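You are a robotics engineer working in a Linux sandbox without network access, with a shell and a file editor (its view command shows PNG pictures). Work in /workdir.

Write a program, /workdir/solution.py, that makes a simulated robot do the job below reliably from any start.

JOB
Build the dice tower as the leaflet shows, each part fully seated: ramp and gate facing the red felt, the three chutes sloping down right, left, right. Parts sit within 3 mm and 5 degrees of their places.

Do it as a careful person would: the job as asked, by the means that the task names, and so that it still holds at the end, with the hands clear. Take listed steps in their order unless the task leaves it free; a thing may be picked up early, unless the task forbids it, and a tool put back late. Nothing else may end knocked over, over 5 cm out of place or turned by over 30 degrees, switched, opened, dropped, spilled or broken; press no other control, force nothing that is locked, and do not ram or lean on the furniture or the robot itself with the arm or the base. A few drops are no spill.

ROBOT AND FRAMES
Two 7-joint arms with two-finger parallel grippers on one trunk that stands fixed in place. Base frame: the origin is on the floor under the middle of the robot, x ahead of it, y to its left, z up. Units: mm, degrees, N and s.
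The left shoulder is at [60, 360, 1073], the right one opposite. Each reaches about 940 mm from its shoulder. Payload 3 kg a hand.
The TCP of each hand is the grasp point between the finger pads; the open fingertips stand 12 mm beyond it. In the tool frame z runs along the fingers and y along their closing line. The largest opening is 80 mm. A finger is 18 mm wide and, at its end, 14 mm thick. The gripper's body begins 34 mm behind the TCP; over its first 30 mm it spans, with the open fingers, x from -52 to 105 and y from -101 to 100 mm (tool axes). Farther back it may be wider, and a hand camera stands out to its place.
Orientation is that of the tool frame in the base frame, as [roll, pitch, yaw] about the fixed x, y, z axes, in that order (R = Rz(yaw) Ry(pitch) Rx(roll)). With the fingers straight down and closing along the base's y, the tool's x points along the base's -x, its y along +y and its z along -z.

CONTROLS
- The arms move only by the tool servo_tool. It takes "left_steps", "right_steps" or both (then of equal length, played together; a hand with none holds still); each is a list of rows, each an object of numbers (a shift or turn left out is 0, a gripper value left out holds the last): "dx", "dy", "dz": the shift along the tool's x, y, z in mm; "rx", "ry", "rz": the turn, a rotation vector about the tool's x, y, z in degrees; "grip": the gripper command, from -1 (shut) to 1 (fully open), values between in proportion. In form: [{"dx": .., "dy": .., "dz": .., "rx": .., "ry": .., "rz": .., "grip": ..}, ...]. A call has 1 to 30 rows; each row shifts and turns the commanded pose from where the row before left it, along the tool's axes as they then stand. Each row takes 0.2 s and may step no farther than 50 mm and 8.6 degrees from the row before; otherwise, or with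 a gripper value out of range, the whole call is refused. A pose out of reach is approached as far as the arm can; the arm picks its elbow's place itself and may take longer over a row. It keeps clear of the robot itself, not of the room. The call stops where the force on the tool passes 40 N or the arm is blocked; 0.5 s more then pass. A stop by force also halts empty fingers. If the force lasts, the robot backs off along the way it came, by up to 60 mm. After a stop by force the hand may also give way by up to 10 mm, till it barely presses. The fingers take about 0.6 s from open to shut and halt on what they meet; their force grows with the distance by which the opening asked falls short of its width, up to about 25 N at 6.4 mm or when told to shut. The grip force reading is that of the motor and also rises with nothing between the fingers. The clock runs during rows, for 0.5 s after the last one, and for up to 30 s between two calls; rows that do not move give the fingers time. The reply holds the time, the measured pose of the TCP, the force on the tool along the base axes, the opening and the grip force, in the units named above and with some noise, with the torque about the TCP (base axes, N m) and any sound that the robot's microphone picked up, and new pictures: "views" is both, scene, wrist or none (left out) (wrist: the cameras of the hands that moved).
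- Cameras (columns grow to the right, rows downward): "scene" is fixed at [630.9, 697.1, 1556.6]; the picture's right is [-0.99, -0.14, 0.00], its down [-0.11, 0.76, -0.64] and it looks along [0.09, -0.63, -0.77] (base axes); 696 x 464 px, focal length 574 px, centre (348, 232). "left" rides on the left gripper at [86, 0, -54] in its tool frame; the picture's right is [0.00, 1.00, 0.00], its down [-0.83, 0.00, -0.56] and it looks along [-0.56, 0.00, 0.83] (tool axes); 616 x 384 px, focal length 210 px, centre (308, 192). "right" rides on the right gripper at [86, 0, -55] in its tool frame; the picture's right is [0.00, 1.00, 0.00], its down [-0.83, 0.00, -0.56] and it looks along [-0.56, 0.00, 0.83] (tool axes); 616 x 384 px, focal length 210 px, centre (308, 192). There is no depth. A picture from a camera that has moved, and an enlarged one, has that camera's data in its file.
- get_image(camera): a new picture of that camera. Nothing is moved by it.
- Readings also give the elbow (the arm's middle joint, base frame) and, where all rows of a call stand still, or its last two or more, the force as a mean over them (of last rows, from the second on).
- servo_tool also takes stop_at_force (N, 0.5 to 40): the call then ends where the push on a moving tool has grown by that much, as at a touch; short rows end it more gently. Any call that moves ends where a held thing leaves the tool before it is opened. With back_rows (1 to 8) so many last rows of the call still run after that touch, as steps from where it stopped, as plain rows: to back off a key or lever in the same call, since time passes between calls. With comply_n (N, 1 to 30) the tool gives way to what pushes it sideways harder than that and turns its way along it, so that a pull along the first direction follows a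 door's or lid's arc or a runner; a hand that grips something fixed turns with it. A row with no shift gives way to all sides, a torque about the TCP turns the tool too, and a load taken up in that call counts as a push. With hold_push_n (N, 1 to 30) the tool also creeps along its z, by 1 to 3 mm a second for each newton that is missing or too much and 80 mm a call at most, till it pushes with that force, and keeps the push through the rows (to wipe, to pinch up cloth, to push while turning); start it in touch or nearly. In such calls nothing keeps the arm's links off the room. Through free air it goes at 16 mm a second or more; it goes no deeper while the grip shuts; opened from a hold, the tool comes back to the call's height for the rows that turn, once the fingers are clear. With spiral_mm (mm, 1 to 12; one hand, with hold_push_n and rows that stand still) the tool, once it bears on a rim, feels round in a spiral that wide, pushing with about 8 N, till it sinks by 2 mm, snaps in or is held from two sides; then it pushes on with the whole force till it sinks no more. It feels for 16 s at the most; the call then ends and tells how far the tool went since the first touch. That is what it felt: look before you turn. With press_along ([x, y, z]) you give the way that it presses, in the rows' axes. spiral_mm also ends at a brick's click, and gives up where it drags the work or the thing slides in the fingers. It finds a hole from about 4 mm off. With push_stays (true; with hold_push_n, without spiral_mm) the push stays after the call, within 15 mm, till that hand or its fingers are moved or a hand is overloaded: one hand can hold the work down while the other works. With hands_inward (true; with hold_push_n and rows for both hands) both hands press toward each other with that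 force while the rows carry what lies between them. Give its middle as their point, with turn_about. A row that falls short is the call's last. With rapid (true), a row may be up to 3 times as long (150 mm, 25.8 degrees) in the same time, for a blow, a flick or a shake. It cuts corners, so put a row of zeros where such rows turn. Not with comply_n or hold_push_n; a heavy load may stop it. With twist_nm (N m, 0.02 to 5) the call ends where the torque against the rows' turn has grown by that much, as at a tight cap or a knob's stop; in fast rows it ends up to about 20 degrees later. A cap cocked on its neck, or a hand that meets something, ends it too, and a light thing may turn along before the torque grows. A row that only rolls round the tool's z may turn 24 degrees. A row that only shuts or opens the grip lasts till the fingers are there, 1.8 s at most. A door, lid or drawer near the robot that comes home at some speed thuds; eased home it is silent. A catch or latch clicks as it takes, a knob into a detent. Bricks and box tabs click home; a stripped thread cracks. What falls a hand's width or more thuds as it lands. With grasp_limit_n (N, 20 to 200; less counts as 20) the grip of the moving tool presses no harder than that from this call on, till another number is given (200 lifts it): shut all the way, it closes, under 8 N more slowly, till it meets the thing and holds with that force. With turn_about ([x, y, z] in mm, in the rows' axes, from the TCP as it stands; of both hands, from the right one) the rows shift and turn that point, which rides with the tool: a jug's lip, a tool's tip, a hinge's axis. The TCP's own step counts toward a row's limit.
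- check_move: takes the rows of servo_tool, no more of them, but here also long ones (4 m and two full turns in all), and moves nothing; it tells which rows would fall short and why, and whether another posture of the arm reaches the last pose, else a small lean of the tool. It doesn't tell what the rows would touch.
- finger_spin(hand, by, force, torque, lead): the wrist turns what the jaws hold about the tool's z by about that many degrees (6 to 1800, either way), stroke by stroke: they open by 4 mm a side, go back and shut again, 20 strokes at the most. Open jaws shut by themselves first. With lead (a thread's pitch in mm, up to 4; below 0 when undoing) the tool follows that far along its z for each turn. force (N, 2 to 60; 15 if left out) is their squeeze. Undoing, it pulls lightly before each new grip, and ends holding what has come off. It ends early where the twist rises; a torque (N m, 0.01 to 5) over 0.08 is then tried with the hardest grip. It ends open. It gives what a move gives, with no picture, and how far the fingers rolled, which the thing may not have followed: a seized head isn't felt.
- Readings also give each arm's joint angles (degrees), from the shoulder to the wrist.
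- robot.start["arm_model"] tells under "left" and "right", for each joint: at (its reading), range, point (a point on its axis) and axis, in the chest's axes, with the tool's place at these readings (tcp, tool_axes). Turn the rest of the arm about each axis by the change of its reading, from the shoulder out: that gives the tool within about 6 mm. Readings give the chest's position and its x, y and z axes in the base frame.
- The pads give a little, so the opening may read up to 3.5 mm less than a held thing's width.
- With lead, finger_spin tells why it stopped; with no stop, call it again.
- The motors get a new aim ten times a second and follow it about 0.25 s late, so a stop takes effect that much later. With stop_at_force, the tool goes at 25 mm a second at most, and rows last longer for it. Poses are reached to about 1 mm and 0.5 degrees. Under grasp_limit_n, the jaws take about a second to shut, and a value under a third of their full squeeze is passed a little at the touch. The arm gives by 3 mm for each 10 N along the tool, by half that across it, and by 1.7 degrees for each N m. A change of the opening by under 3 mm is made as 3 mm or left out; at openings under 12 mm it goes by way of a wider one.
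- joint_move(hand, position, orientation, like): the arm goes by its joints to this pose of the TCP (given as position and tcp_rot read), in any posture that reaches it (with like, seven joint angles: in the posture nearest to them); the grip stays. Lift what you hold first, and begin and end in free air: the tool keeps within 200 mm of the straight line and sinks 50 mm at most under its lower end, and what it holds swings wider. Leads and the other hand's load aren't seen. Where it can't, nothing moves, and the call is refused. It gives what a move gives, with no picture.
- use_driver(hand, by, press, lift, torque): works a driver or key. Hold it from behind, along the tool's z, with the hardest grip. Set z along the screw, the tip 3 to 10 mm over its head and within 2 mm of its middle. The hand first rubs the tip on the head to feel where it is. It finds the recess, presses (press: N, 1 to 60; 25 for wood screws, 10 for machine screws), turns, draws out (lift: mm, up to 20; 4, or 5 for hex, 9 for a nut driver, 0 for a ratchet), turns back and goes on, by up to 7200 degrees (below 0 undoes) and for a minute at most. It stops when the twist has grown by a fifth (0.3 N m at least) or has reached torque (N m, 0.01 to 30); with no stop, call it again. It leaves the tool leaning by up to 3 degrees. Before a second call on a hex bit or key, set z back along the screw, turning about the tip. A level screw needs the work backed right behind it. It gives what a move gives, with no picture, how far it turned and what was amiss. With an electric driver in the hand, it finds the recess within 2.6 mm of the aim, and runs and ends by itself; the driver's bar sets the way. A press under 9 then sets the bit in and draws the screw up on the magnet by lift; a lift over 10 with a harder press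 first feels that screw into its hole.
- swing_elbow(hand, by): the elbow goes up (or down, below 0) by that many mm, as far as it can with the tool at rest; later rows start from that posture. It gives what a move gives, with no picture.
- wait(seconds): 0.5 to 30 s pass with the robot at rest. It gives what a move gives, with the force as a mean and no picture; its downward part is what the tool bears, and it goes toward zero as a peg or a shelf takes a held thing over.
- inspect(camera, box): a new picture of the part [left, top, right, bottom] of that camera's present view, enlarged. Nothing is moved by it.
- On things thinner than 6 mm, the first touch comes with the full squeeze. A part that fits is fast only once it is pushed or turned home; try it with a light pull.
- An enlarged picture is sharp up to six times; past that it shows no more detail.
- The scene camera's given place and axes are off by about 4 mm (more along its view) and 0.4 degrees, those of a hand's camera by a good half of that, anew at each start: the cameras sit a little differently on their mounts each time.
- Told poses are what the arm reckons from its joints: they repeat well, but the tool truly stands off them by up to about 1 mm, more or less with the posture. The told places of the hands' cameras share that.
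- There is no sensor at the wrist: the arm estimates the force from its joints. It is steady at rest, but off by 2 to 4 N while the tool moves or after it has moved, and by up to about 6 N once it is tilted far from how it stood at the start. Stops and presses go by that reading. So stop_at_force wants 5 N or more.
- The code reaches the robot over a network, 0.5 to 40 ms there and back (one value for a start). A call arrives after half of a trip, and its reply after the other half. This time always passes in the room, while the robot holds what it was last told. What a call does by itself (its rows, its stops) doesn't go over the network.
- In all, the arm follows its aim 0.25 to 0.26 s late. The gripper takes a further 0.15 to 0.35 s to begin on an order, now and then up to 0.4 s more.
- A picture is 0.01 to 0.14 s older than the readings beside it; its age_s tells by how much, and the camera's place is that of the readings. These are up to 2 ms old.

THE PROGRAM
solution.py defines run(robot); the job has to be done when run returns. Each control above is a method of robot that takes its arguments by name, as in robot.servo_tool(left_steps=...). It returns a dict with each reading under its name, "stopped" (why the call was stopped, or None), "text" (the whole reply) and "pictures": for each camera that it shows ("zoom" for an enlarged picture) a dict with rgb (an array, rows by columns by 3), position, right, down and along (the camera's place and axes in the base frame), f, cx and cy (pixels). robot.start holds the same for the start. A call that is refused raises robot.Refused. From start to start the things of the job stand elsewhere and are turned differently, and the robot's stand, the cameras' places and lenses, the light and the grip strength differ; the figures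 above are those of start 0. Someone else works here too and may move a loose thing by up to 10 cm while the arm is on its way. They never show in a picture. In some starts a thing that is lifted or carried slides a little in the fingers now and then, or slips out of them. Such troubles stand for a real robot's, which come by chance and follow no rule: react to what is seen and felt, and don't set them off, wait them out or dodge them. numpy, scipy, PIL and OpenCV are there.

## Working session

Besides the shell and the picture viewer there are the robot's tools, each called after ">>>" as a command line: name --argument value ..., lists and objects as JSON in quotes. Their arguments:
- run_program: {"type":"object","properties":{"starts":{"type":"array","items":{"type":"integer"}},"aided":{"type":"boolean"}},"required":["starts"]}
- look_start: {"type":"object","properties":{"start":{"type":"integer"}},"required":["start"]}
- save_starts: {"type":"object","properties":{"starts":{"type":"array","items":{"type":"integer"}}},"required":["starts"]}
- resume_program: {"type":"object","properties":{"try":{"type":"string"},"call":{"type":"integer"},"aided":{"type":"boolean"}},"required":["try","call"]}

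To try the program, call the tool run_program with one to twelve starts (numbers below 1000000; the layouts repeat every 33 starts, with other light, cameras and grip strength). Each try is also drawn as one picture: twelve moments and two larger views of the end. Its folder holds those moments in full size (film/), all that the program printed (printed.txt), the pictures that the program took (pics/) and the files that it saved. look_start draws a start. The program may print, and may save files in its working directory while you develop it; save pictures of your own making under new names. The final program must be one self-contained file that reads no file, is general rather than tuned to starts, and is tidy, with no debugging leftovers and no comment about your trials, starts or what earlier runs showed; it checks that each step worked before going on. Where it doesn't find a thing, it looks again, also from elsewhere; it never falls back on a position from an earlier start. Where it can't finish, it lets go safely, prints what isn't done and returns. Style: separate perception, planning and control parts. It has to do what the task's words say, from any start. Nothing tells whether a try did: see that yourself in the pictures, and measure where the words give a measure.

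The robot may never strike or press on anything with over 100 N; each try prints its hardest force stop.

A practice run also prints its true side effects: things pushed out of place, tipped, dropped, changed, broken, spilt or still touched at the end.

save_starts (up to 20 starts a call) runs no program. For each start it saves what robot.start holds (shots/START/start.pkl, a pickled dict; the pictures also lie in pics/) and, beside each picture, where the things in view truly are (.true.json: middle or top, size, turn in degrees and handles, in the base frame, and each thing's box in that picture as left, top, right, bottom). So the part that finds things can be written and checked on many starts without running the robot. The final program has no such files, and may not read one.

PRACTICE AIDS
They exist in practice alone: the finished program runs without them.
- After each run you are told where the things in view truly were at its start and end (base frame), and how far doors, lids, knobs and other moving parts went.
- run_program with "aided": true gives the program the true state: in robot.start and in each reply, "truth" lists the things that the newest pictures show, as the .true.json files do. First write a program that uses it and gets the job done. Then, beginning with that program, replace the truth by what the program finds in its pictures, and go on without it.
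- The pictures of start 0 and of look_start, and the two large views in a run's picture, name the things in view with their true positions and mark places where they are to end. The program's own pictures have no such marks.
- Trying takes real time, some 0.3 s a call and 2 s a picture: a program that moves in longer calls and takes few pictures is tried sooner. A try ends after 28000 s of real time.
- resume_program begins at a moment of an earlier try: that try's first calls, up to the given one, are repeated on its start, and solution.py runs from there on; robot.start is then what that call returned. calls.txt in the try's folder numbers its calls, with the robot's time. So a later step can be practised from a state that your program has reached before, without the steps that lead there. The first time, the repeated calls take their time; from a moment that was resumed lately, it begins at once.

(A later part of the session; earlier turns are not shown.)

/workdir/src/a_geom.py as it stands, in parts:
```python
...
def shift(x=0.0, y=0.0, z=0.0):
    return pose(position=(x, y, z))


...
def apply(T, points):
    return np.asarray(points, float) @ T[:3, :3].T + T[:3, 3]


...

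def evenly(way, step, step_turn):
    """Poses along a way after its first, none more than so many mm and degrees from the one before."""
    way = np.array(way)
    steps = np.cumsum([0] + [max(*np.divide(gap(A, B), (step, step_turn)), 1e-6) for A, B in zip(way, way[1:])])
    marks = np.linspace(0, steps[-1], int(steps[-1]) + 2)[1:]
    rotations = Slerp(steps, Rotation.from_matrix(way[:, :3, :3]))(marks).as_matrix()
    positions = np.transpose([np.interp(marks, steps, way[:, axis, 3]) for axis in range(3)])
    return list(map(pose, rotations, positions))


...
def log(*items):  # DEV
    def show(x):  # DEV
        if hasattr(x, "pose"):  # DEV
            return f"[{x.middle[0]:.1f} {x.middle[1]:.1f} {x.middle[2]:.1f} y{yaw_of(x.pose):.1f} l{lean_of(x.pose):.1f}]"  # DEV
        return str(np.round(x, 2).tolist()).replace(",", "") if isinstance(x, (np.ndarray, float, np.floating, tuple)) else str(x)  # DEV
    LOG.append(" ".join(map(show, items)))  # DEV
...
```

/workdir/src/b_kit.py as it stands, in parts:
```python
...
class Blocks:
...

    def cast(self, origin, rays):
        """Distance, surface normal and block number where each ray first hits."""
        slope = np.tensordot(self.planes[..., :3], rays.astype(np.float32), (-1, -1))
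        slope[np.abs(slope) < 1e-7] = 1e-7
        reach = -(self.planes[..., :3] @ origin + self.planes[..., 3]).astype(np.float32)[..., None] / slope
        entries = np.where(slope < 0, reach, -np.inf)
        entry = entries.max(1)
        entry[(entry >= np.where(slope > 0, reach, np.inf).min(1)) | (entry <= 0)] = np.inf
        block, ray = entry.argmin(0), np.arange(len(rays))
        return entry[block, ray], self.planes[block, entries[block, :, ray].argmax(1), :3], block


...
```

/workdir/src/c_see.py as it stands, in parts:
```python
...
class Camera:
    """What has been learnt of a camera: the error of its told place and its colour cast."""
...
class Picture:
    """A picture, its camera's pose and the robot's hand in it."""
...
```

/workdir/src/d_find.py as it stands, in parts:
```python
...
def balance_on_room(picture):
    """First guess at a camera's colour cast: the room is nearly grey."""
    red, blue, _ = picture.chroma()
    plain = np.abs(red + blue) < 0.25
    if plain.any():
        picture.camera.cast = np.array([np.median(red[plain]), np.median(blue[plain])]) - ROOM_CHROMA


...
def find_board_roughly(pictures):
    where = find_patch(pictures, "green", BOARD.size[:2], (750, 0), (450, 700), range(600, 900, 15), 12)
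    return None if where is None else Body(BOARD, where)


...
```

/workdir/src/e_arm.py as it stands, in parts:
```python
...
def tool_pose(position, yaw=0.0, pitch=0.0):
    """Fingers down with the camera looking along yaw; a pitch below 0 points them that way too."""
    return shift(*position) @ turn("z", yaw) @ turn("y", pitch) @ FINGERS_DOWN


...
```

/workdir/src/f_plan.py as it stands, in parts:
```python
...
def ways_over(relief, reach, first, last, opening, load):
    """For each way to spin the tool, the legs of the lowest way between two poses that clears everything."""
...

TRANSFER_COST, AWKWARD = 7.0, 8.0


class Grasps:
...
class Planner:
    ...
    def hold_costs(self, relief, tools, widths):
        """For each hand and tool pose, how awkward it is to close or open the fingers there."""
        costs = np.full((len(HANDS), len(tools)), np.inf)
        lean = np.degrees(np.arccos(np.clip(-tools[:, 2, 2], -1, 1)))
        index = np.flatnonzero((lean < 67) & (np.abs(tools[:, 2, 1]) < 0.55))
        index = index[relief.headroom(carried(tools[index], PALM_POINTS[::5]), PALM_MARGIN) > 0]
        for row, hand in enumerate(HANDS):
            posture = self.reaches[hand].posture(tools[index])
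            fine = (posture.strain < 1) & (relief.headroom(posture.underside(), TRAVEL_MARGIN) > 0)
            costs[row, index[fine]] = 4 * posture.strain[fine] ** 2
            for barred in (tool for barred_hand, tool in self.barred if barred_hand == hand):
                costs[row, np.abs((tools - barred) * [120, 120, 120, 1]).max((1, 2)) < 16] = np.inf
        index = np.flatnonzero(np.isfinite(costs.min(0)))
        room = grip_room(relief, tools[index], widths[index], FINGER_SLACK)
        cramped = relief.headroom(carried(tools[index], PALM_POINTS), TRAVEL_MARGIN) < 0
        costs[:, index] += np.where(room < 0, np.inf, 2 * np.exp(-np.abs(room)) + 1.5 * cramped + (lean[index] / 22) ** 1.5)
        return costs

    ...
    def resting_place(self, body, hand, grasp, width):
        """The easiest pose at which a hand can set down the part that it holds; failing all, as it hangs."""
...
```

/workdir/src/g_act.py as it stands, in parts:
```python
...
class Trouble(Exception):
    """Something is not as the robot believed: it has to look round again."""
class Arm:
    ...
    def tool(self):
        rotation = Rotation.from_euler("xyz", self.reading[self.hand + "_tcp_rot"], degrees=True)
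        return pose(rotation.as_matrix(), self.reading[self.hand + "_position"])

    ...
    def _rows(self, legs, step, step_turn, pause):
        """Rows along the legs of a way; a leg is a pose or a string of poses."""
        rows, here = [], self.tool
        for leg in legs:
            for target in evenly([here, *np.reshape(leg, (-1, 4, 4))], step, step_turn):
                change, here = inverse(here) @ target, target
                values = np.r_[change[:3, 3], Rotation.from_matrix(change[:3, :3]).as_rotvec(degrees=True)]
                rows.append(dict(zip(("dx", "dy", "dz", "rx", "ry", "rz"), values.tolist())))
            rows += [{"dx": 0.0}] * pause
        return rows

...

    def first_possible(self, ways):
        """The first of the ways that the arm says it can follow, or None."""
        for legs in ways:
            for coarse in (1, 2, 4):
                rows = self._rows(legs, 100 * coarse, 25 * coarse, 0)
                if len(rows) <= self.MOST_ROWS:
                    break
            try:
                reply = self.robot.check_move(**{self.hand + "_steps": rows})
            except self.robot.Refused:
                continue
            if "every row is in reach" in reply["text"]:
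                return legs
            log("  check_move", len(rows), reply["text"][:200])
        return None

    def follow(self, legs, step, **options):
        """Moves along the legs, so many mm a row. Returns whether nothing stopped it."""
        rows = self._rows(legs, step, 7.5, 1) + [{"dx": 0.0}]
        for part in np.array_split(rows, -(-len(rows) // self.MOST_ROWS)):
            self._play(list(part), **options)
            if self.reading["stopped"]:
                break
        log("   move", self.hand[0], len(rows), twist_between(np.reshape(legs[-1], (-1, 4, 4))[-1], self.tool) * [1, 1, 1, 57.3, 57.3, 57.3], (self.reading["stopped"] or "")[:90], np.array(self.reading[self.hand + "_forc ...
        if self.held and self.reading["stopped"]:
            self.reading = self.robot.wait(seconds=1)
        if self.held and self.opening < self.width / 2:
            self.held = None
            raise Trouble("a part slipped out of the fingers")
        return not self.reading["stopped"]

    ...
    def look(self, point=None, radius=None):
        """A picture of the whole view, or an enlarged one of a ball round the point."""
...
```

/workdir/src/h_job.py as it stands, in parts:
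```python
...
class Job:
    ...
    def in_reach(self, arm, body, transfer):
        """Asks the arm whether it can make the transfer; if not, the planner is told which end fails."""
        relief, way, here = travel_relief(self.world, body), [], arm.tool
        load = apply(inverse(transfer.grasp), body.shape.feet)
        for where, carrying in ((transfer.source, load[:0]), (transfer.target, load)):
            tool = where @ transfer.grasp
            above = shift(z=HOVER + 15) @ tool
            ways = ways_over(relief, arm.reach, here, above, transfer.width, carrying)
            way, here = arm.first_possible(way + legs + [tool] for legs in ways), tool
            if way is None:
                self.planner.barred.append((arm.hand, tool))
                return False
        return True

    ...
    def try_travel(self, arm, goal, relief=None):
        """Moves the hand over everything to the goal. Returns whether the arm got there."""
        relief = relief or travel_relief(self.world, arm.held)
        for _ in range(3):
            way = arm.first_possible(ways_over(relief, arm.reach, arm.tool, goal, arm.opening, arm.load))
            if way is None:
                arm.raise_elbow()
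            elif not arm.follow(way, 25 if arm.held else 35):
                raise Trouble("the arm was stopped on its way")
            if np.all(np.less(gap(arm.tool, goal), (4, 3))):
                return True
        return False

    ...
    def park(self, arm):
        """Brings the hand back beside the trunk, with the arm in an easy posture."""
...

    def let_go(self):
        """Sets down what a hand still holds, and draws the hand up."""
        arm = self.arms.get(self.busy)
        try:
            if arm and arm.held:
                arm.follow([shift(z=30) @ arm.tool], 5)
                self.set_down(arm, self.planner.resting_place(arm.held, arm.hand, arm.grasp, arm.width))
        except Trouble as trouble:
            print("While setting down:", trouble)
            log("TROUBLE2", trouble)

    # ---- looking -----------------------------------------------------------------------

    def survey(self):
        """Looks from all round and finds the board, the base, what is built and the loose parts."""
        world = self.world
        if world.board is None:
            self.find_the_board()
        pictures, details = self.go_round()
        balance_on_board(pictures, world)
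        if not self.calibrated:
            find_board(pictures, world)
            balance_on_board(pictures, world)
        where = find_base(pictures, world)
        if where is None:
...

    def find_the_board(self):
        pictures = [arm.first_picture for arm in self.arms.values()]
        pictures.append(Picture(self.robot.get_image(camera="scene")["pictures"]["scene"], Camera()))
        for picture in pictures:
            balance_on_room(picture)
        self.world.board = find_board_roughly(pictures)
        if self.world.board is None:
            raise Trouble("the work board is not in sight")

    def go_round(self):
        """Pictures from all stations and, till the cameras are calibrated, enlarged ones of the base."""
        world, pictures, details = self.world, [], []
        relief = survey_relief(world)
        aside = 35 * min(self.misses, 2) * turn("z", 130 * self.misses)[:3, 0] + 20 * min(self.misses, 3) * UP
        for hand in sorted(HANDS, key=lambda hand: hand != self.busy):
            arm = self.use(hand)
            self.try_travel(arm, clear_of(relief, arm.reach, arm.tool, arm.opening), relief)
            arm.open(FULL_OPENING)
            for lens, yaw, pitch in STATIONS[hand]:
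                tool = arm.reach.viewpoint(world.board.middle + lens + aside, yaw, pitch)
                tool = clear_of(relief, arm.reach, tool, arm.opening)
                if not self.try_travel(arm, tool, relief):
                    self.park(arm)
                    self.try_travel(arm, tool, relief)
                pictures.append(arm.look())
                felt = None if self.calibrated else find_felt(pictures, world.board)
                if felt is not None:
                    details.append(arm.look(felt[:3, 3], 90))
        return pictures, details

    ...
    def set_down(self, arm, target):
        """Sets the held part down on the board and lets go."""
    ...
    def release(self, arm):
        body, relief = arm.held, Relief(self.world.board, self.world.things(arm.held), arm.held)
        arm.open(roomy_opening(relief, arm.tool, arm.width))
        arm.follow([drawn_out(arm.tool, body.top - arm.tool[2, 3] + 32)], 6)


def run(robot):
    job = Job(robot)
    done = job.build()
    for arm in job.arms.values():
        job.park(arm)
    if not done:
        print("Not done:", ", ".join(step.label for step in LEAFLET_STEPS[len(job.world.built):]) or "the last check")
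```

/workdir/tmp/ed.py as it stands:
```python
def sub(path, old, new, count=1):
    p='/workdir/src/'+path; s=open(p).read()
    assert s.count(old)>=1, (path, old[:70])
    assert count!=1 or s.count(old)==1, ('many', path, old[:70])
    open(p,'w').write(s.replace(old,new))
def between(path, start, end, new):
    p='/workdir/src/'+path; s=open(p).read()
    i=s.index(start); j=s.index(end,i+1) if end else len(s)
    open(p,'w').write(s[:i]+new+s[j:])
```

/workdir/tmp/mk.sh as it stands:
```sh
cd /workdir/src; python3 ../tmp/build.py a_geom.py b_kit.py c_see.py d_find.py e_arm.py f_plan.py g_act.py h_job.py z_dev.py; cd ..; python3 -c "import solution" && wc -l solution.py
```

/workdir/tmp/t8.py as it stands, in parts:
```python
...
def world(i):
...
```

```bash
cd /workdir; cat src/c_see.py
```

```text
from b_kit import *
#--


# ======================================================================================
# Perception: pictures
# ======================================================================================

MAT_CHROMA = np.array([-0.38, -0.16])  # log(red / green) and log(blue / green) in neutral light
ROOM_CHROMA = np.array([0.03, -0.06])


def soft(value, width):
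    """Near 1 where the value is above zero, near 0 below."""
    return 0.5 + 0.5 * np.tanh(value / width)


class Camera:
    """What has been learnt of a camera: the error of its told place and its colour cast."""

    def __init__(self):
        self.mount = np.eye(4)
        self.cast = np.zeros(2)
        self.table = ROOM_CHROMA


class Picture:
    """A picture, its camera's pose and the robot's hand in it."""

    def __init__(self, data, camera, tool=None, opening=0.0):
        right = unit(np.asarray(data["right"], float))
        along = unit(data["along"] - right * (right @ data["along"]))
        position = data["position"] if tool is None else apply(tool, LENS[:3, 3])
        self.told = pose(np.c_[right, np.cross(along, right), along], position)
        self.camera, self.tool = camera, tool
        self.focal, self.centre = float(data["f"]), np.array([data["cx"], data["cy"]]) - 0.5
        self.rgb = np.asarray(data["rgb"], np.float32)
        self.size = np.array(self.rgb.shape[1::-1])
        self.tone = cv2.GaussianBlur(np.sqrt(self.rgb + 8) / 6, (0, 0), 0.6)
        self.hand = None
        if tool is not None:
            blocks = hand_boxes(opening)[:2 * len(FINGER) + 1]
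            padded = [block + np.sign(block - block.mean(0)) * [1.5, 0.5, 1.5] for block in blocks]
            self.hand = Body(Blocks(padded), tool)
        self._colours = {}

    @property
    def pose(self):
        return self.told @ self.camera.mount

    @property
    def origin(self):
        return self.pose[:3, 3]

    def project(self, points):
        local = apply(inverse(self.pose), points)
        return local[..., :2] / np.maximum(local[..., 2:], 1e-3) * self.focal + self.centre

    def rays(self, pixels):
        flat = (np.asarray(pixels) - self.centre) / self.focal
        return unit(np.concatenate([flat, np.ones_like(flat[..., :1])], -1)) @ self.pose[:3, :3].T

    def on_plane(self, pixels, z):
        rays = self.rays(pixels)
        return self.origin + rays * (z - self.origin[2]) / np.minimum(rays[..., 2:], -1e-3)

    def contains(self, pixels):
        return np.all((pixels > 2) & (pixels < self.size - 3), axis=-1)

    def sees(self, points, others):
        """Which points are in the picture, and hidden neither by those bodies nor by the hand."""
        seen = self.contains(self.project(points))
        for other in list(others) + [self.hand] * (self.hand is not None):
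            if seen.any():
                seen[seen] = ~other.hides(self.origin, points[seen])
        return seen

    def outline(self, bodies):
        """Mask of the pixels that the bodies cover."""
        mask = np.zeros(self.size[::-1], np.uint8)
        for body in bodies:
            for block in body.shape.blocks:
                pixels = self.project(apply(body.pose, block)).clip(-20000, 20000)
                cv2.fillConvexPoly(mask, cv2.convexHull(pixels.round().astype(np.int32)), 1)
        return mask > 0

    def chroma(self):
        logs = np.log(cv2.GaussianBlur(self.rgb, (0, 0), 0.8) + 12)
        return logs[..., 0] - logs[..., 1], logs[..., 2] - logs[..., 1], logs.mean(2)

    def colour(self, name):
        """For each pixel, from 0 to 1, how well it suits that colour."""
        key = (*self.camera.cast, *self.camera.table)
        if key not in self._colours:
            red, blue, _ = self.chroma()
            off_table = np.hypot(red - self.camera.table[0], blue - self.camera.table[1])
            red, blue = red - self.camera.cast[0], blue - self.camera.cast[1]
            glaring = soft(self.rgb[..., 0] - 248, 4) * soft(-0.21 - blue, 0.03)
            maps = {"orange": np.maximum(soft(red - 0.2, 0.08) * soft(-0.16 - blue, 0.05), glaring),
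                    "purple": soft(blue - 0.13, 0.04) * soft(red + 0.25, 0.05),
                    "red": soft(red - 0.22, 0.06) * soft(0.15 - np.abs(blue), 0.04),
                    "green": soft(-0.23 - red, 0.05) * soft(-0.06 - blue, 0.03),
                    "grey": soft(0.22 - np.abs(red + 0.01), 0.05) * soft(0.2 - np.abs(blue + 0.06), 0.04),
                    "table": soft(0.035 - off_table, 0.012),
                    "pale": soft(self.rgb.min(2) - 105, 25) * soft(red + 0.1, 0.05)}
            self._colours = {key: {name: value.astype(np.float32) for name, value in maps.items()}}
        return self._colours[key][name]

    def unblocked(self):
        """1 for the pixels that the robot's own hand leaves free, else 0."""
        return 1 - self.outline([self.hand] if self.hand else []).astype(np.float32)


def sample(image, pixels):
    """The image's values at an array (rows, columns, 2) of pixel positions."""
    return cv2.remap(image, np.ascontiguousarray(pixels, np.float32), None, cv2.INTER_LINEAR,
                     borderMode=cv2.BORDER_REPLICATE)


# ======================================================================================
# Perception: fitting a shape's edges to those in pictures
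# ======================================================================================

class EdgeMatch:
    """A body's visible edge points in one picture, each with the picture's edges near it.

    offsets (mm across the edge) and strengths (0 to 1) hold a few candidates for each point.
    """

    CANDIDATES = 5

    def __init__(self, body, picture, others, reach):
        self.picture = picture
        points, tangents = apply(body.pose, body.shape.edges), body.shape.tangents @ body.pose[:3, :3].T
        seen = picture.sees(points, besides(others, body))
        for other in besides(others, body):
            if other.middle[2] > body.middle[2] and np.linalg.norm(other.middle - body.middle) < 55:
                seen &= other.shape.outside(apply(inverse(other.pose), points + UP)) > 0.8
        self.points = points[:0]
        if seen.any():
            self._keep_visible(body, points[seen], tangents[seen])
        if len(self.points):
            self._find_edges(body.shape, reach)

    def _keep_visible(self, body, points, tangents):
        """Looks just past each point on both sides: an edge shows where the two looks differ."""
        origin = self.picture.origin
        across = unit(np.cross(tangents, points - origin))
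        hits = [body.cast(origin, unit(points + side * 0.15 * across - origin)) for side in (-1, 1)]
        depth = np.minimum([hit[0] for hit in hits], 1e5)
        normals = np.array([hit[1] for hit in hits])
        paint = np.where(depth < 1e5, np.array(body.shape.paint)[[hit[2] for hit in hits]], "")
        bent = (normals[0] * normals[1]).sum(1) < 0.97
        keep = depth.min(0) > np.linalg.norm(points - origin, axis=1) - 1.0
        keep &= (paint[0] != paint[1]) | ((paint[0] != "") & (bent | (np.abs(depth[0] - depth[1]) > 2)))
        self.points, self.across, self.tangents = points[keep], across[keep], tangents[keep]
        self.paint = paint[:, keep]
        lighter = np.diff(normals[:, keep, 2], axis=0)[0]
        same = self.paint[0] == self.paint[1]
        self.lighter = np.where(same & (np.abs(lighter) > 0.5), np.sign(lighter), 0)
        self.upward = normals[:, keep, 2] > 0.7
        length = np.linalg.norm(np.cross(self.tangents, unit(self.points - origin)), axis=1)
        self.weights = length * np.where(same & (self.lighter == 0), 0.35, 1.0)

    def _find_edges(self, shape, reach):
        picture = self.picture
        pixels = picture.project(self.points)
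        along = picture.project(self.points + self.tangents) - pixels
        normal = unit(along)[:, ::-1] * [1, -1]
        scale = ((picture.project(self.points + self.across) - pixels) * normal).sum(1)
        normal *= np.sign(scale)[:, None]
        self.pixel = 1 / np.abs(scale)
        half = int(reach / np.median(self.pixel)) + 5
        steps = np.arange(-half, half + 1.0)
        line = pixels[:, None] + normal[:, None] * steps[:, None]
        tone = np.mean([sample(picture.tone, line + slide * along[:, None]) for slide in (-0.8, -0.4, 0, 0.4, 0.8)], 0)
        change = tone[:, 2:] - tone[:, :-2]
        contrast = np.linalg.norm(change, axis=2)
        strength = contrast ** 2 / (contrast ** 2 + 0.07 ** 2)
        strength *= np.where(change.sum(2) * self.lighter[:, None] < 0, 0.25, 1)
        pale = np.pad(sample(picture.colour("pale"), line), ((0, 0), (1, 1)), mode="edge")
        for colour in set(shape.paint):
            suits = np.pad(sample(picture.colour(colour), line), ((0, 0), (1, 1)), mode="edge")
            for side, beside in ((0, np.s_[:, :-4]), (1, np.s_[:, 4:])):
                own = (self.paint[side] == colour)[:, None]
                foreign = (self.paint[1 - side] == colour)[:, None] & ~own
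                shining = np.maximum(suits[beside], 0.8 * pale[beside] * self.upward[side][:, None])
                strength *= np.where(own, 0.15 + 0.85 * shining, np.where(foreign, 1 - 0.4 * suits[beside], 1))
        before, here, after = contrast[:, :-2], contrast[:, 1:-1], contrast[:, 2:]
        offsets = steps[2:-2] + 0.5 * (before - after) / np.minimum(before - 2 * here + after, -1e-6)
        strength = strength[:, 1:-1] * ((here > before) & (here >= after))
        nearness = 1 - 0.5 * np.abs(steps[2:-2]) / half
        best = np.argsort(-strength * nearness, axis=1)[:, :self.CANDIDATES]
        self.offsets = np.take_along_axis(offsets, best, 1).clip(-half, half) * self.pixel[:, None]
        self.strengths = np.take_along_axis(strength, best, 1)

    def slopes(self, pivot):
        """How each point's offset grows with a twist of the body about the pivot."""
        return np.c_[self.across, np.cross(self.points - pivot, self.across)]


def match_edges(bodies, pictures, others, reach):
    others = besides(others, *bodies) + list(bodies)
    matches = [EdgeMatch(body, picture, others, reach) for picture in pictures for body in bodies]
    return [match for match in matches if len(match.points)]


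def stacked(matches, name):
    return np.concatenate([getattr(match, name) for match in matches])


def agreement(residuals, strengths, widths):
    return strengths * np.exp(-0.5 * (residuals / widths[:, None]) ** 2)


def solve_offsets(matches, slopes, prior, pull, spread, tries):
    """The change of parameters that lays the most edge points on picture edges.

    Robust least squares with a shrinking catch width, from several first guesses at once.
    prior is the information matrix of the parameters and pull their expected change.
    """
    every = slice(None, None, len(slopes) // 900 + 1 if tries > 1 else 1)
    offsets, strengths, weights, pixel = (stacked(matches, name)[every].astype(np.float32)
                                          for name in ("offsets", "strengths", "weights", "pixel"))
    slopes = slopes[every]
    finest = np.maximum(0.8 * pixel, 0.2)
    worth = 0.1 * weights
    scatter = np.linalg.inv(slopes.T @ slopes / len(slopes) / spread ** 2 * 3 + prior)
    guesses = np.random.default_rng(0).standard_normal((tries, len(pull))) @ np.linalg.cholesky(scatter).T
    guesses[0] = 0
    products = (slopes[:, :, None] * slopes[:, None, :]).reshape(len(slopes), -1)
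    for width in np.geomspace(0.6 * spread, 0.2 * spread, 9):
        widths = np.maximum(finest, width)
        residuals = offsets - (guesses @ slopes.T).astype(np.float32)[..., None]
        likeness = agreement(residuals, strengths, widths)
        best = likeness.argmax(2)[..., None]
        trust = np.take_along_axis(likeness, best, 2)[..., 0] * worth / widths ** 2
        errors = np.take_along_axis(residuals, best, 2)[..., 0]
        normal = (trust @ products).reshape(tries, len(pull), -1) + prior
        guesses += np.linalg.solve(normal, ((trust * errors) @ slopes + (pull - guesses) @ prior)[..., None])[..., 0]
    likeness = agreement(offsets - (guesses @ slopes.T)[..., None], strengths, widths).max(2)
    merit = likeness @ worth - 0.5 * np.einsum("ki,ij,kj->k", guesses - pull, prior, guesses - pull)
    return guesses[merit.argmax()]


def doubt(shifts, turns, axes=np.eye(3)):
    """Information matrix of a pose known to within these mm and degrees along the given axes."""
    both = np.kron(np.eye(2), axes)
    return both @ np.diag(1 / np.r_[np.broadcast_to(shifts, 3), np.radians(np.broadcast_to(turns, 3))] ** 2) @ both.T


MOUNT_DOUBT = doubt((2.5, 2.5, 5), 0.4)


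def move_together(bodies, where):
    """Moves the bodies as one, so that the first comes to that pose."""
    change = where @ inverse(bodies[0].pose)
    for body in bodies:
        body.pose = change @ body.pose


def fit(bodies, pictures, others=(), prior=doubt(8, 10), spreads=(4, 1.5, 0.6), cameras=()):
    """Moves the bodies as one till their edges lie on those in the pictures.

    The mounts of the given cameras are corrected along with them. Returns how well they match.
    """
    expected = bodies[0].pose
    priors = block_diag(prior, *[MOUNT_DOUBT] * len(cameras))
    for spread in spreads:
        matches = match_edges(bodies, pictures, others, 2 * spread)
        if not matches:
            return 0.0
        slopes = np.vstack([np.hstack([match.slopes(bodies[0].pose[:3, 3])] + [
            -match.slopes(match.picture.origin) @ np.kron(np.eye(2), match.picture.told[:3, :3])
            * (match.picture.camera is camera) for camera in cameras]) for match in matches])
        pull = np.concatenate([twist_between(bodies[0].pose, expected)]
                              + [twist_between(camera.mount, np.eye(4)) for camera in cameras])
        change = solve_offsets(matches, slopes, priors, pull, spread, 24 if spread > 1 else 1).reshape(-1, 6)
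        move_together(bodies, nudged(bodies[0].pose, change[0]))
        for camera, twist in zip(cameras, change[1:]):
            camera.mount = nudged(camera.mount, twist)
    return match_score(bodies, pictures, others)[0]


def match_score(bodies, pictures, others=(), slack=0.35):
    """The share of the bodies' visible edges that the pictures bear out, and how many those are."""
    matches = match_edges(bodies, pictures, others, 2 * slack)
    if not matches:
        return 0.0, 0.0
    widths, weights = np.maximum(0.8 * stacked(matches, "pixel"), slack), stacked(matches, "weights")
    likeness = agreement(stacked(matches, "offsets"), stacked(matches, "strengths"), widths).max(1)
    return float(likeness @ weights / weights.sum()), float(weights.sum())
```

```bash
cd /workdir; cat src/d_find.py
```

```text
from c_see import *
#--


# ======================================================================================
# Perception: telling look-alike poses apart
# ======================================================================================

def cover_score(body, pictures, others):
    """How well the pixels that the body covers agree with those of its colour round it."""
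    both = either = 0.0
    for picture in pictures:
        pixels = picture.project(apply(body.pose, body.shape.corners))
        low, high = np.maximum(pixels.min(0) - 3, 3), np.minimum(pixels.max(0) + 3, picture.size - 4)
        if (high - low).min() < 8:
            continue
        pixels = np.stack(np.meshgrid(*np.linspace(low, high, 28).T), -1)
        suits = sample(picture.colour(body.shape.colour) * (1 - picture.colour("table")), pixels).ravel()
        rays = picture.rays(pixels).reshape(-1, 3)
        depth = body.cast(picture.origin, rays)[0]
        seen = picture.sees(picture.origin + rays * np.minimum(depth, 1000)[:, None], others)
        both += (suits * np.isfinite(depth))[seen].sum()
        either += np.maximum(suits, np.isfinite(depth))[seen].sum()
    return both / max(either, 1.0)


def is_missing(body, pictures, others):
    """Whether the pictures plainly show something else where the body should be."""
    points, suits = apply(body.pose, body.shape.core), []
    for picture in pictures:
        colours = np.max([picture.colour(name) for name in set(body.shape.paint)], 0)
        suits += list(sample(colours, picture.project(points)[None])[0, picture.sees(points, besides(others, body))])
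    return len(suits) > 80 and np.mean(suits) < 0.45


def look_alikes(shape):
    """The turns that leave a part's outline much the same but not the part; first of all, no turn."""
    if shape is FENCE:
        return [np.eye(4), shift(z=shape.size[2]) @ turn("x", 180)]
    return [turn("z", yaw) for yaw in range(0, 360, 90 if shape in (CHUTE, GATEHOUSE) else 360)]


def likenesses(body, pictures, others):
    """From 0 to 1, how well the pictures bear out each look-alike of the body."""
    others = besides(others, body)
    ways = [Body(body.shape, body.pose @ way) for way in look_alikes(body.shape)]
    shares, counts = np.transpose([match_score([way], pictures, others) for way in ways])
    edges = 0.35 + (shares - 0.35) * counts / max(counts.mean(), 1)
    return (edges + [cover_score(way, pictures, others) for way in ways]) / 2


def take_likeliest(body, scores):
    body.pose = body.pose @ look_alikes(body.shape)[scores.argmax()]
    return scores.max()


# ======================================================================================
# Perception: finding the board, the base and the leaflet
# ======================================================================================

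def level_grid(middle, half, cell, z):
    axes = [m + np.arange(-h, h + cell / 2, cell) for m, h in zip(middle[:2], np.broadcast_to(half, 2))]
    return np.stack(np.meshgrid(*axes, [z], indexing="ij"), -1)[:, :, 0]


def balance_on_room(picture):
    """First guess at a camera's colour cast: the room is nearly grey."""
    red, blue, _ = picture.chroma()
    plain = np.abs(red + blue) < 0.25
    if plain.any():
        picture.camera.cast = np.array([np.median(red[plain]), np.median(blue[plain])]) - ROOM_CHROMA


def balance_on_board(pictures, world):
    """Takes the cameras' colour casts from the mat, and the table's colour from round it."""
    grid = level_grid(world.board.middle, 340, 6, world.board.top)
    beyond = world.beyond(grid)
    for camera in {picture.camera for picture in pictures}:
        mat, table = [], []
        for picture in (picture for picture in pictures if picture.camera is camera):
            pixels = picture.project(grid)
            chroma, seen = sample(np.dstack(picture.chroma()[:2]), pixels), picture.contains(pixels)
            mat.append(chroma[seen & (beyond < -10) & (sample(picture.colour("green"), pixels) > 0.3)])
            table.append(chroma[seen & (np.abs(beyond - 32) < 18) & (sample(picture.colour("grey"), pixels) > 0.3)])
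        if min(sum(map(len, mat)), sum(map(len, table))) > 100:
            camera.cast = np.median(np.vstack(mat), 0) - MAT_CHROMA
            camera.table = np.median(np.vstack(table), 0)


def find_patch(pictures, colour, size, middle, half, heights, cell):
    """Pose of the level rectangle of that size which best explains that colour in the pictures, or None."""
    offsets = level_grid((0, 0), cell * (np.hypot(*size) // (2 * cell) + 1), cell, 0)[..., :2]
    stamps = {yaw: np.clip((size / 2 - np.abs(offsets @ turn("z", yaw)[:2, :2])).min(-1) / cell + 0.5, 0, 1)
              for yaw in range(0, 180, 4)}
    best_score, best = 0.0, None
    for z in heights:
        grid = level_grid(middle, half, cell, z)
        votes = np.zeros(grid.shape[:2], np.float32)
        for picture in pictures:
            pixels, depth = picture.project(grid), np.maximum(apply(inverse(picture.pose), grid)[..., 2], 50)
            area = max(picture.origin[2] - z, 0) * picture.focal ** 2 / depth ** 3
            votes += (sample(picture.colour(colour), pixels) - 0.35) * area * picture.contains(pixels)
        for yaw, stamp in stamps.items():
            scores = cv2.filter2D(votes, -1, stamp, borderType=cv2.BORDER_CONSTANT)
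            if scores.max() > best_score:
                best_score, best = scores.max(), shift(*grid.reshape(-1, 3)[scores.argmax()]) @ turn("z", yaw)
    return best


def find_board_roughly(pictures):
    where = find_patch(pictures, "green", BOARD.size[:2], (750, 0), (450, 700), range(600, 900, 15), 12)
    return None if where is None else Body(BOARD, where)


def find_board(pictures, world):
    """Sharpens what is known of the board's place."""
    board = world.board
    where = find_patch(pictures, "green", BOARD.size[:2], board.middle, 350, board.top + np.arange(-25, 26, 5), 6)
    board.pose = board.pose if where is None else where
    fit([board], pictures, world.tower, doubt(10, (0.1, 0.1, 4)), (8, 4, 2, 1))
    board.pose = shift(*board.pose[:3, 3]) @ turn("z", yaw_of(board.pose))


def find_felt(pictures, board):
    return find_patch(pictures, "red", FELT.size[:2], board.middle, 280, [board.top + FLOOR], 4)


def find_base(pictures, world):
    """The base's pose: near where it was last seen or else by its felt. None if it doesn't show."""
    def tried(where):
        tower = [Body(BASE, where)] + [Body(step.shape, where @ step.place) for step in LEAFLET_STEPS[:len(world.built)]]
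        return fit(tower, pictures, (), doubt((8, 8, 4), (0.3, 0.3, 8)), (6, 3, 1.5, 0.8)), tower[0].pose

    found = [tried(world.base.pose)] if world.base else []
    felt = find_felt(pictures, world.board)
    if felt is not None:
        found += [tried(felt @ turn("z", yaw) @ shift(0, -FELT.middle[1], -FLOOR)) for yaw in (0, 180)]
    score, where = max(found, key=lambda pair: pair[0], default=(0.0, None))
    log(" base", np.array([f[0] for f in found]))
    return where if score > 0.35 else None


def find_leaflet(pictures, board):
    """The leaflet: the leaning plane behind the board on which the pictures agree."""
    grid = board.middle + np.stack(np.mgrid[130:430:4, -360:360:4, 10:300:4], -1).reshape(75, -1, 3)
    total, squares, views = np.zeros((3, *grid.shape[:2]), np.float32)
    for picture in pictures:
        tone, pixels = picture.tone.mean(2), picture.project(grid)
        detail = np.tanh((cv2.GaussianBlur(tone, (0, 0), 1.2) - cv2.GaussianBlur(tone, (0, 0), 5)) / 0.06)
        seen = picture.contains(pixels) * sample(ndimage.minimum_filter(picture.unblocked(), 11), pixels)
        value = sample(detail, pixels) * seen
        total, squares, views = total + value, squares + value ** 2, views + seen
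    agreeing = ((total ** 2 - squares) / np.maximum(views * (views - 1), 6)).ravel()
    points = grid.reshape(-1, 3)[np.argsort(-agreeing)[:6000]]
    planes = []
    for yaw, lean in itertools.product(np.arange(-30, 31, 1.5), range(14, 41, 2)):
        frame = shift(*board.middle) @ turn("z", yaw) @ turn("y", lean)
        votes = np.bincount((apply(inverse(frame), points)[:, 0] / 3).astype(int).clip(0))
        votes = np.convolve(votes, [1, 2, 1], "same") * (np.arange(len(votes)) > 30)
        planes.append((votes.max(), frame @ shift(3 * votes.argmax() + 1.5)))
    frame = max(planes, key=lambda plane: plane[0])[1]
    local = apply(inverse(frame), points)
    right, left = np.percentile(local[np.abs(local[:, 0]) < 4, 1], (3, 97))
    foot = (board.top - frame[2, 3]) / frame[2, 2] - 10
    return Body(Blocks([box((-4, 4), (right - 55, left + 55), (z, z + 8)) for z in foot + np.arange(0, 340, 8)]), frame)


# ======================================================================================
# Perception: finding the parts
# ======================================================================================

class Evidence:
    """For each part colour, how surely the cells of a space hold it: it must show so from all sides."""

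    CELL, COLOURS = 3.0, ("orange", "purple", "grey")

    def __init__(self, pictures, world, middle, half, top):
        self.relief, self.level = Relief(world.board, world.tower), world.board.top
        self.low = np.r_[middle[:2] - half, self.level - 15]
        axes = [np.arange(low, high, self.CELL) for low, high in zip(self.low, np.r_[middle[:2] + half, top])]
        grid = np.stack(np.meshgrid(*axes, indexing="ij"), -1).reshape(len(axes[0]), -1, 3)
        sums = np.zeros((*grid.shape[:2], 4), np.float32)
        for picture in pictures:
            pixels = picture.project(grid)
            sums += sample(self._votes(picture, world.tower), pixels) * picture.contains(pixels)[..., None]
        shares = (sums[..., :3] / np.maximum(sums[..., 3:], 3)).clip(0, 1).reshape(*map(len, axes), 3)
        self.cells = {name: np.pad(shares[1:-1, 1:-1, 1:-1, k], 1) for k, name in enumerate(self.COLOURS)}

    def _votes(self, picture, known):
        """Each pixel's vote for each colour, and whether it tells anything."""
        telling = picture.unblocked()
        for body in known:
            telling *= 1 - picture.outline([body]) * np.max([picture.colour(name) for name in set(body.shape.paint)], 0)
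        empty = np.maximum(picture.colour("green"), picture.colour("table"))
        votes = [1.3 * picture.colour(name) * (1 - empty) - 0.3 - 2.5 * empty for name in self.COLOURS]
        return np.dstack(votes + [np.ones_like(empty)]) * telling[..., None]

    def at(self, colour, points):
        cells = self.cells[colour]
        index = ((points - self.low) / self.CELL + 0.5).astype(int).clip(0, np.array(cells.shape) - 1)
        return cells[index[..., 0], index[..., 1], index[..., 2]]

    def spots(self, colour):
        """Where, seen from above, that colour gathers."""
        depth = ndimage.gaussian_filter(self.cells[colour].sum(2).clip(0, 8) * self.CELL, 16 / self.CELL)
        return self.low[:2] + self.CELL * np.argwhere((depth == ndimage.maximum_filter(depth, 11)) & (depth > 2))

    def weigh(self, shape, rotations, places):
        """Sets the shape down with its middle over each place. Returns how well it suits, and its middles."""
        def placed(points):
            return (points - shape.middle) @ np.swapaxes(rotations, -1, -2) + middles[..., None, :]

        middles = np.concatenate([places, np.zeros_like(places[..., :1])], -1)
        middles[..., 2] = -self.relief.headroom(placed(shape.feet))
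        inside, outside = (self.at(shape.colour, placed(points)).mean(-1) for points in (shape.core, shape.halo))
        return inside - outside, middles

    def climb(self, shape, spot, rest):
        """A few poses near that spot and that way up which suit the evidence, each with its merit."""
        random = np.random.default_rng(0)
        rotations = np.array([(turn("z", yaw) @ rest)[:3, :3] for yaw in range(0, 360, 30)])
        places, level = np.tile(spot, (len(rotations), 1)), self.level + apply(rest, shape.middle)[2]
        for step, spread in enumerate(np.geomspace(9, 1, 14)):
            scatter = random.normal(0, spread, (len(places), 20, 5)) * (np.arange(20) > 0)[:, None]
            scatter[..., 2:4] *= random.random((len(places), 20, 1)) < 0.4
            turns = Rotation.from_rotvec(scatter[..., 2:].reshape(-1, 3), degrees=True).as_matrix()
            tried = turns.reshape(-1, 20, 3, 3) @ rotations[:, None]
            suits, middles = self.weigh(shape, tried, places[:, None] + scatter[..., :2])
            merit = suits - 0.2 * np.tanh((middles[..., 2] - level).clip(0) / 8)
            rows = np.argsort(-merit.max(1))[:max(14 - 2 * step, 5)]
            best = rows, merit.argmax(1)[rows]
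            rotations, middles, merit = tried[best], middles[best], merit[best]
            places = middles[:, :2]
        return [(value, pose(rotation, middle - rotation @ shape.middle))
                for value, rotation, middle in zip(merit, rotations, middles)]

    def guesses(self, shape, spot):
        """The likeliest poses of the shape near that spot; an upright one is given the lead."""
        found = [(merit + 0.1 * (rest[2, 2] > 0.9), where) for rest in shape.rests()
                 for merit, where in self.climb(shape, spot, rest)]
        found.sort(key=lambda guess: -guess[0])
        poses = []
        for merit, where in found:
            if merit > max(0.35, found[0][0] - 0.22) and not any(same_outside(shape, where, other) for other in poses):
                poses.append(where)
        return poses[:6]


def same_outside(shape, first, second):
    """Whether the shape fills about the same space at both poses, the same way up."""
    corners = apply(inverse(first) @ second, shape.corners)
    return first[:3, 2] @ second[:3, 2] > 0.95 and shape.hull.outside(corners).max() < 6


def overlap(first, second):
    return (first.shape.hull.outside(apply(inverse(first.pose) @ second.pose, second.shape.core)) < 0).mean()


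def find_loose_parts(wanted, pictures, world, margin, hints=()):
    """Bodies for as many of the wanted shapes as the pictures show. hints: bodies worth trying."""
    board = world.board
    spaces = [(board.middle, np.abs(board.pose[:2, :3]) @ BOARD_SIZE / 2 + margin, board.top + 90)]
    spaces += [(body.middle, 85, world.height + 70) for body in world.built[1:2]]
    guesses = []
    for space in spaces:
        evidence = Evidence(pictures, world, *space)
        guesses += [Body(shape, where) for shape in dict.fromkeys(wanted)
                    for spot in evidence.spots(shape.colour) for where in evidence.guesses(shape, spot)]
    candidates = []
    for body in guesses + list(hints):
        fit([body], pictures, world.tower, doubt(5, 8), (3.5, 1.5))
        candidates.append((take_likeliest(body, likenesses(body, pictures, world.tower)) + 0.02 * body.pose[2, 2], body))
    found, missing = [], list(wanted)
    for score, body in sorted(candidates, key=lambda candidate: -candidate[0]):
        if score > 0.48 and body.shape in missing and all(overlap(other, body) < 0.15 for other in found):
            missing.remove(body.shape)
            found.append(body)
    for body in found:
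        fit([body], pictures, world.tower + found, doubt(2, 4), (1.5, 0.8))
        scores = likenesses(body, pictures, world.tower + found)
        take_likeliest(body, scores)
        body.lead = scores.max() - np.sort(np.r_[0, scores])[-2]
        log(" found", body.shape.name, body, scores)
    return found


def find_in_hand(body, picture, others):
    """Fits a held part to the picture: it may have slid or swung between the pads. Returns whether it shows."""
    tool, believed = picture.tool, body.pose
    pads, down = tool @ shift(z=PAD_MIDDLE), tool[:3, 3] - drawn_out(tool, 1)[:3, 3]
    prior = doubt((5, 1.5, 5), (0.6, 9, 0.6), tool[:3, :3])
    poses, scores = [], []
    for swing, slide in [(0, 0)] + list(itertools.product((0, -14, 14, -28, 28, -45, 45), (0, 7, 14, 21))):
        body.pose = pads @ turn("y", swing) @ inverse(pads) @ shift(*slide * down) @ believed
        fit([body], [picture], others, prior, (4, 2, 1, 0.4) if poses else (3, 1, 0.4))
        poses.append(body.pose)
        scores.append((*match_score([body], [picture], others, 0.5), cover_score(body, [picture], others)))
        if scores[0][0] > 0.6 and np.all(np.less(gap(poses[0], believed), 2.5)):
            break
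    shares, counts, covers = np.transpose(scores)
    best = np.argmax((shares - 0.25) * counts / max(counts.mean(), 1) + covers)
    body.pose = poses[best] if shares[best] > 0.42 else believed
    log("  in hand", shares[best], covers[best], len(poses), twist_between(inverse(tool) @ believed, inverse(tool) @ poses[best]) * [1, 1, 1, 57.3, 57.3, 57.3])
    return shares[best] > 0.42


def find_tower_again(world, picture):
    """Fits the base and what stands on it, as one, to a close picture. Returns whether they show."""
    tower, believed = world.tower, world.tower[0].pose
    fit(tower, [picture], world.loose, doubt((3, 3, 1), (0.2, 0.2, 2)), (3.5, 1.2, 0.5, 0.4))
    score = match_score(tower, [picture], world.loose, 0.7)[0]
    log("  tower", score, twist_between(believed, tower[0].pose) * [1, 1, 1, 57.3, 57.3, 57.3])
    if score < 0.4:
        move_together(tower, believed)
    return score >= 0.4
```

```bash
cd /workdir/tmp; cat > e1.py <<'EOF'
from ed import *
between('g_act.py', '    def first_possible(self, ways):', '    def follow(self', '''    def can_follow(self, legs):
        """Whether the arm says that it can follow the legs. Nothing moves."""
        for step in (40, 70, 120, 250):
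            rows = self._rows(legs, step, step / 4, 0)
            if len(rows) <= self.MOST_ROWS:
                break
        try:
            reply = self.robot.check_move(**{self.hand + "_steps": rows})
        except self.robot.Refused:
            return False
        if "every row is in reach" not in reply["text"]: log("  check_move", len(rows), reply["text"][:260])  # DEV
        return "every row is in reach" in reply["text"]

''')
sub('g_act.py', 'evenly([here, *np.reshape(leg, (-1, 4, 4))], step, step_turn)', 'evenly(joined([here, leg]), step, step_turn)')
sub('a_geom.py', 'def evenly(way, step, step_turn):', '''def joined(legs):
    """One string of poses from legs that are poses or strings of poses."""
    return np.concatenate([np.reshape(leg, (-1, 4, 4)) for leg in legs])


def evenly(way, step, step_turn):''')
sub('a_geom.py', '    way = np.array(way)\n', '')
sub('g_act.py', '"""Rows along the legs of a way; a leg is a pose or a string of poses."""', '"""Rows along the legs of a way, with so many rows of rest after each."""')
sub('h_job.py', '''            ways = ways_over(relief, arm.reach, here, above, transfer.width, carrying)
            way, here = arm.first_possible(way + legs + [tool] for legs in ways), tool
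''', '''            ways = [way + [joined(legs), tool] for legs in ways_over(relief, arm.reach, here, above, transfer.width, carrying)]
            way, here = next(filter(arm.can_follow, ways), None), tool
''')
sub('h_job.py', '''            way = arm.first_possible(ways_over(relief, arm.reach, arm.tool, goal, arm.opening, arm.load))
''', '''            ways = ways_over(relief, arm.reach, arm.tool, goal, arm.opening, arm.load)
            way = next((legs for legs in ways if arm.can_follow([joined(legs)])), None)
''')
sub('f_plan.py', '''                costs[row, np.abs((tools - barred) * [120, 120, 120, 1]).max((1, 2)) < 16] = np.inf
''', '''                costs[row, (np.abs(tools - barred)[:, :3] < NEAR_BARRED).all((1, 2))] = np.inf
''')
sub('f_plan.py', 'TRANSFER_COST, AWKWARD = 7.0, 8.0\n', '''TRANSFER_COST, AWKWARD = 7.0, 8.0
NEAR_BARRED = np.c_[np.full((3, 3), 0.13), (16, 16, 90)]  # poses this close to a barred one are barred with it
''')
between('h_job.py', '    def let_go(self):', '    # ---- looking', '''    def let_go(self):
        """Sets down what a hand still holds: at a free spot if it can get to one, else where it is."""
        arm = self.arms.get(self.busy)
        for tries_left in (3, 2, 1, 0):
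            try:
                if arm and arm.held and tries_left:
                    arm.follow([shift(z=25) @ arm.tool], 5)
                    self.set_down(arm, self.planner.resting_place(arm.held, arm.hand, arm.grasp, arm.width))
                elif arm and arm.held:
                    height = arm.held.bottom - self.world.board.top
                    arm.follow([shift(z=-height) @ arm.tool], 4, stop_at_force=7)
                    self.release(arm)
            except (Trouble, self.robot.Refused) as trouble:
                print("While setting down:", trouble)
                log("TROUBLE2", trouble)

    def stand_clear(self):
        for arm in self.arms.values():
            try:
                self.park(arm)
            except (Trouble, self.robot.Refused) as trouble:
                print("The %s arm is not parked: %s" % (arm.hand, trouble))

''')
sub('b_kit.py', '''    def cast(self, origin, rays):
        distance, normal, block = self.shape.cast(''', '''    @property
    def bottom(self):
        return apply(self.pose, self.shape.corners)[:, 2].min()

    def cast(self, origin, rays):
        distance, normal, block = self.shape.cast(''')
sub('h_job.py', '''    for arm in job.arms.values():
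        job.park(arm)
''', '''    if job.world.board is not None:
        job.stand_clear()
''')
between('h_job.py', '    def find_the_board(self):', '    def go_round(self):', '''    def find_the_board(self):
        """Looks for the board from where the hands are; after a miss, from higher up and farther ahead."""
        if self.misses:
            for arm in self.arms.values():
                arm.follow([tool_pose(arm.tool[:3, 3] + [15, 0, 30], pitch=-8 * self.misses)], 20)
        pictures = [arm.look() for arm in self.arms.values()]
        pictures.append(Picture(self.robot.get_image(camera="scene")["pictures"]["scene"], Camera()))
        for picture in pictures:
            balance_on_room(picture)
        self.world.board = find_board_roughly(pictures)
        if self.world.board is None:
            self.misses += 1
            raise Trouble("the work board is not in sight")

''')
EOF
python3 e1.py && bash mk.sh; grep -n "first_picture" ../src/*.py; cat ed.py
```

```text
1948 solution.py
../src/g_act.py:21:        self.first_picture = Picture(robot.start["pictures"][hand], self.camera, self.tool, self.opening)
../src/g_act.py:119:            view = self.first_picture
def sub(path, old, new, count=1):
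    p='/workdir/src/'+path; s=open(p).read()
    assert s.count(old)>=1, (path, old[:70])
    assert count!=1 or s.count(old)==1, ('many', path, old[:70])
    open(p,'w').write(s.replace(old,new))
def between(path, start, end, new):
    p='/workdir/src/'+path; s=open(p).read()
    i=s.index(start); j=s.index(end,i+1) if end else len(s)
    open(p,'w').write(s[:i]+new+s[j:])
```

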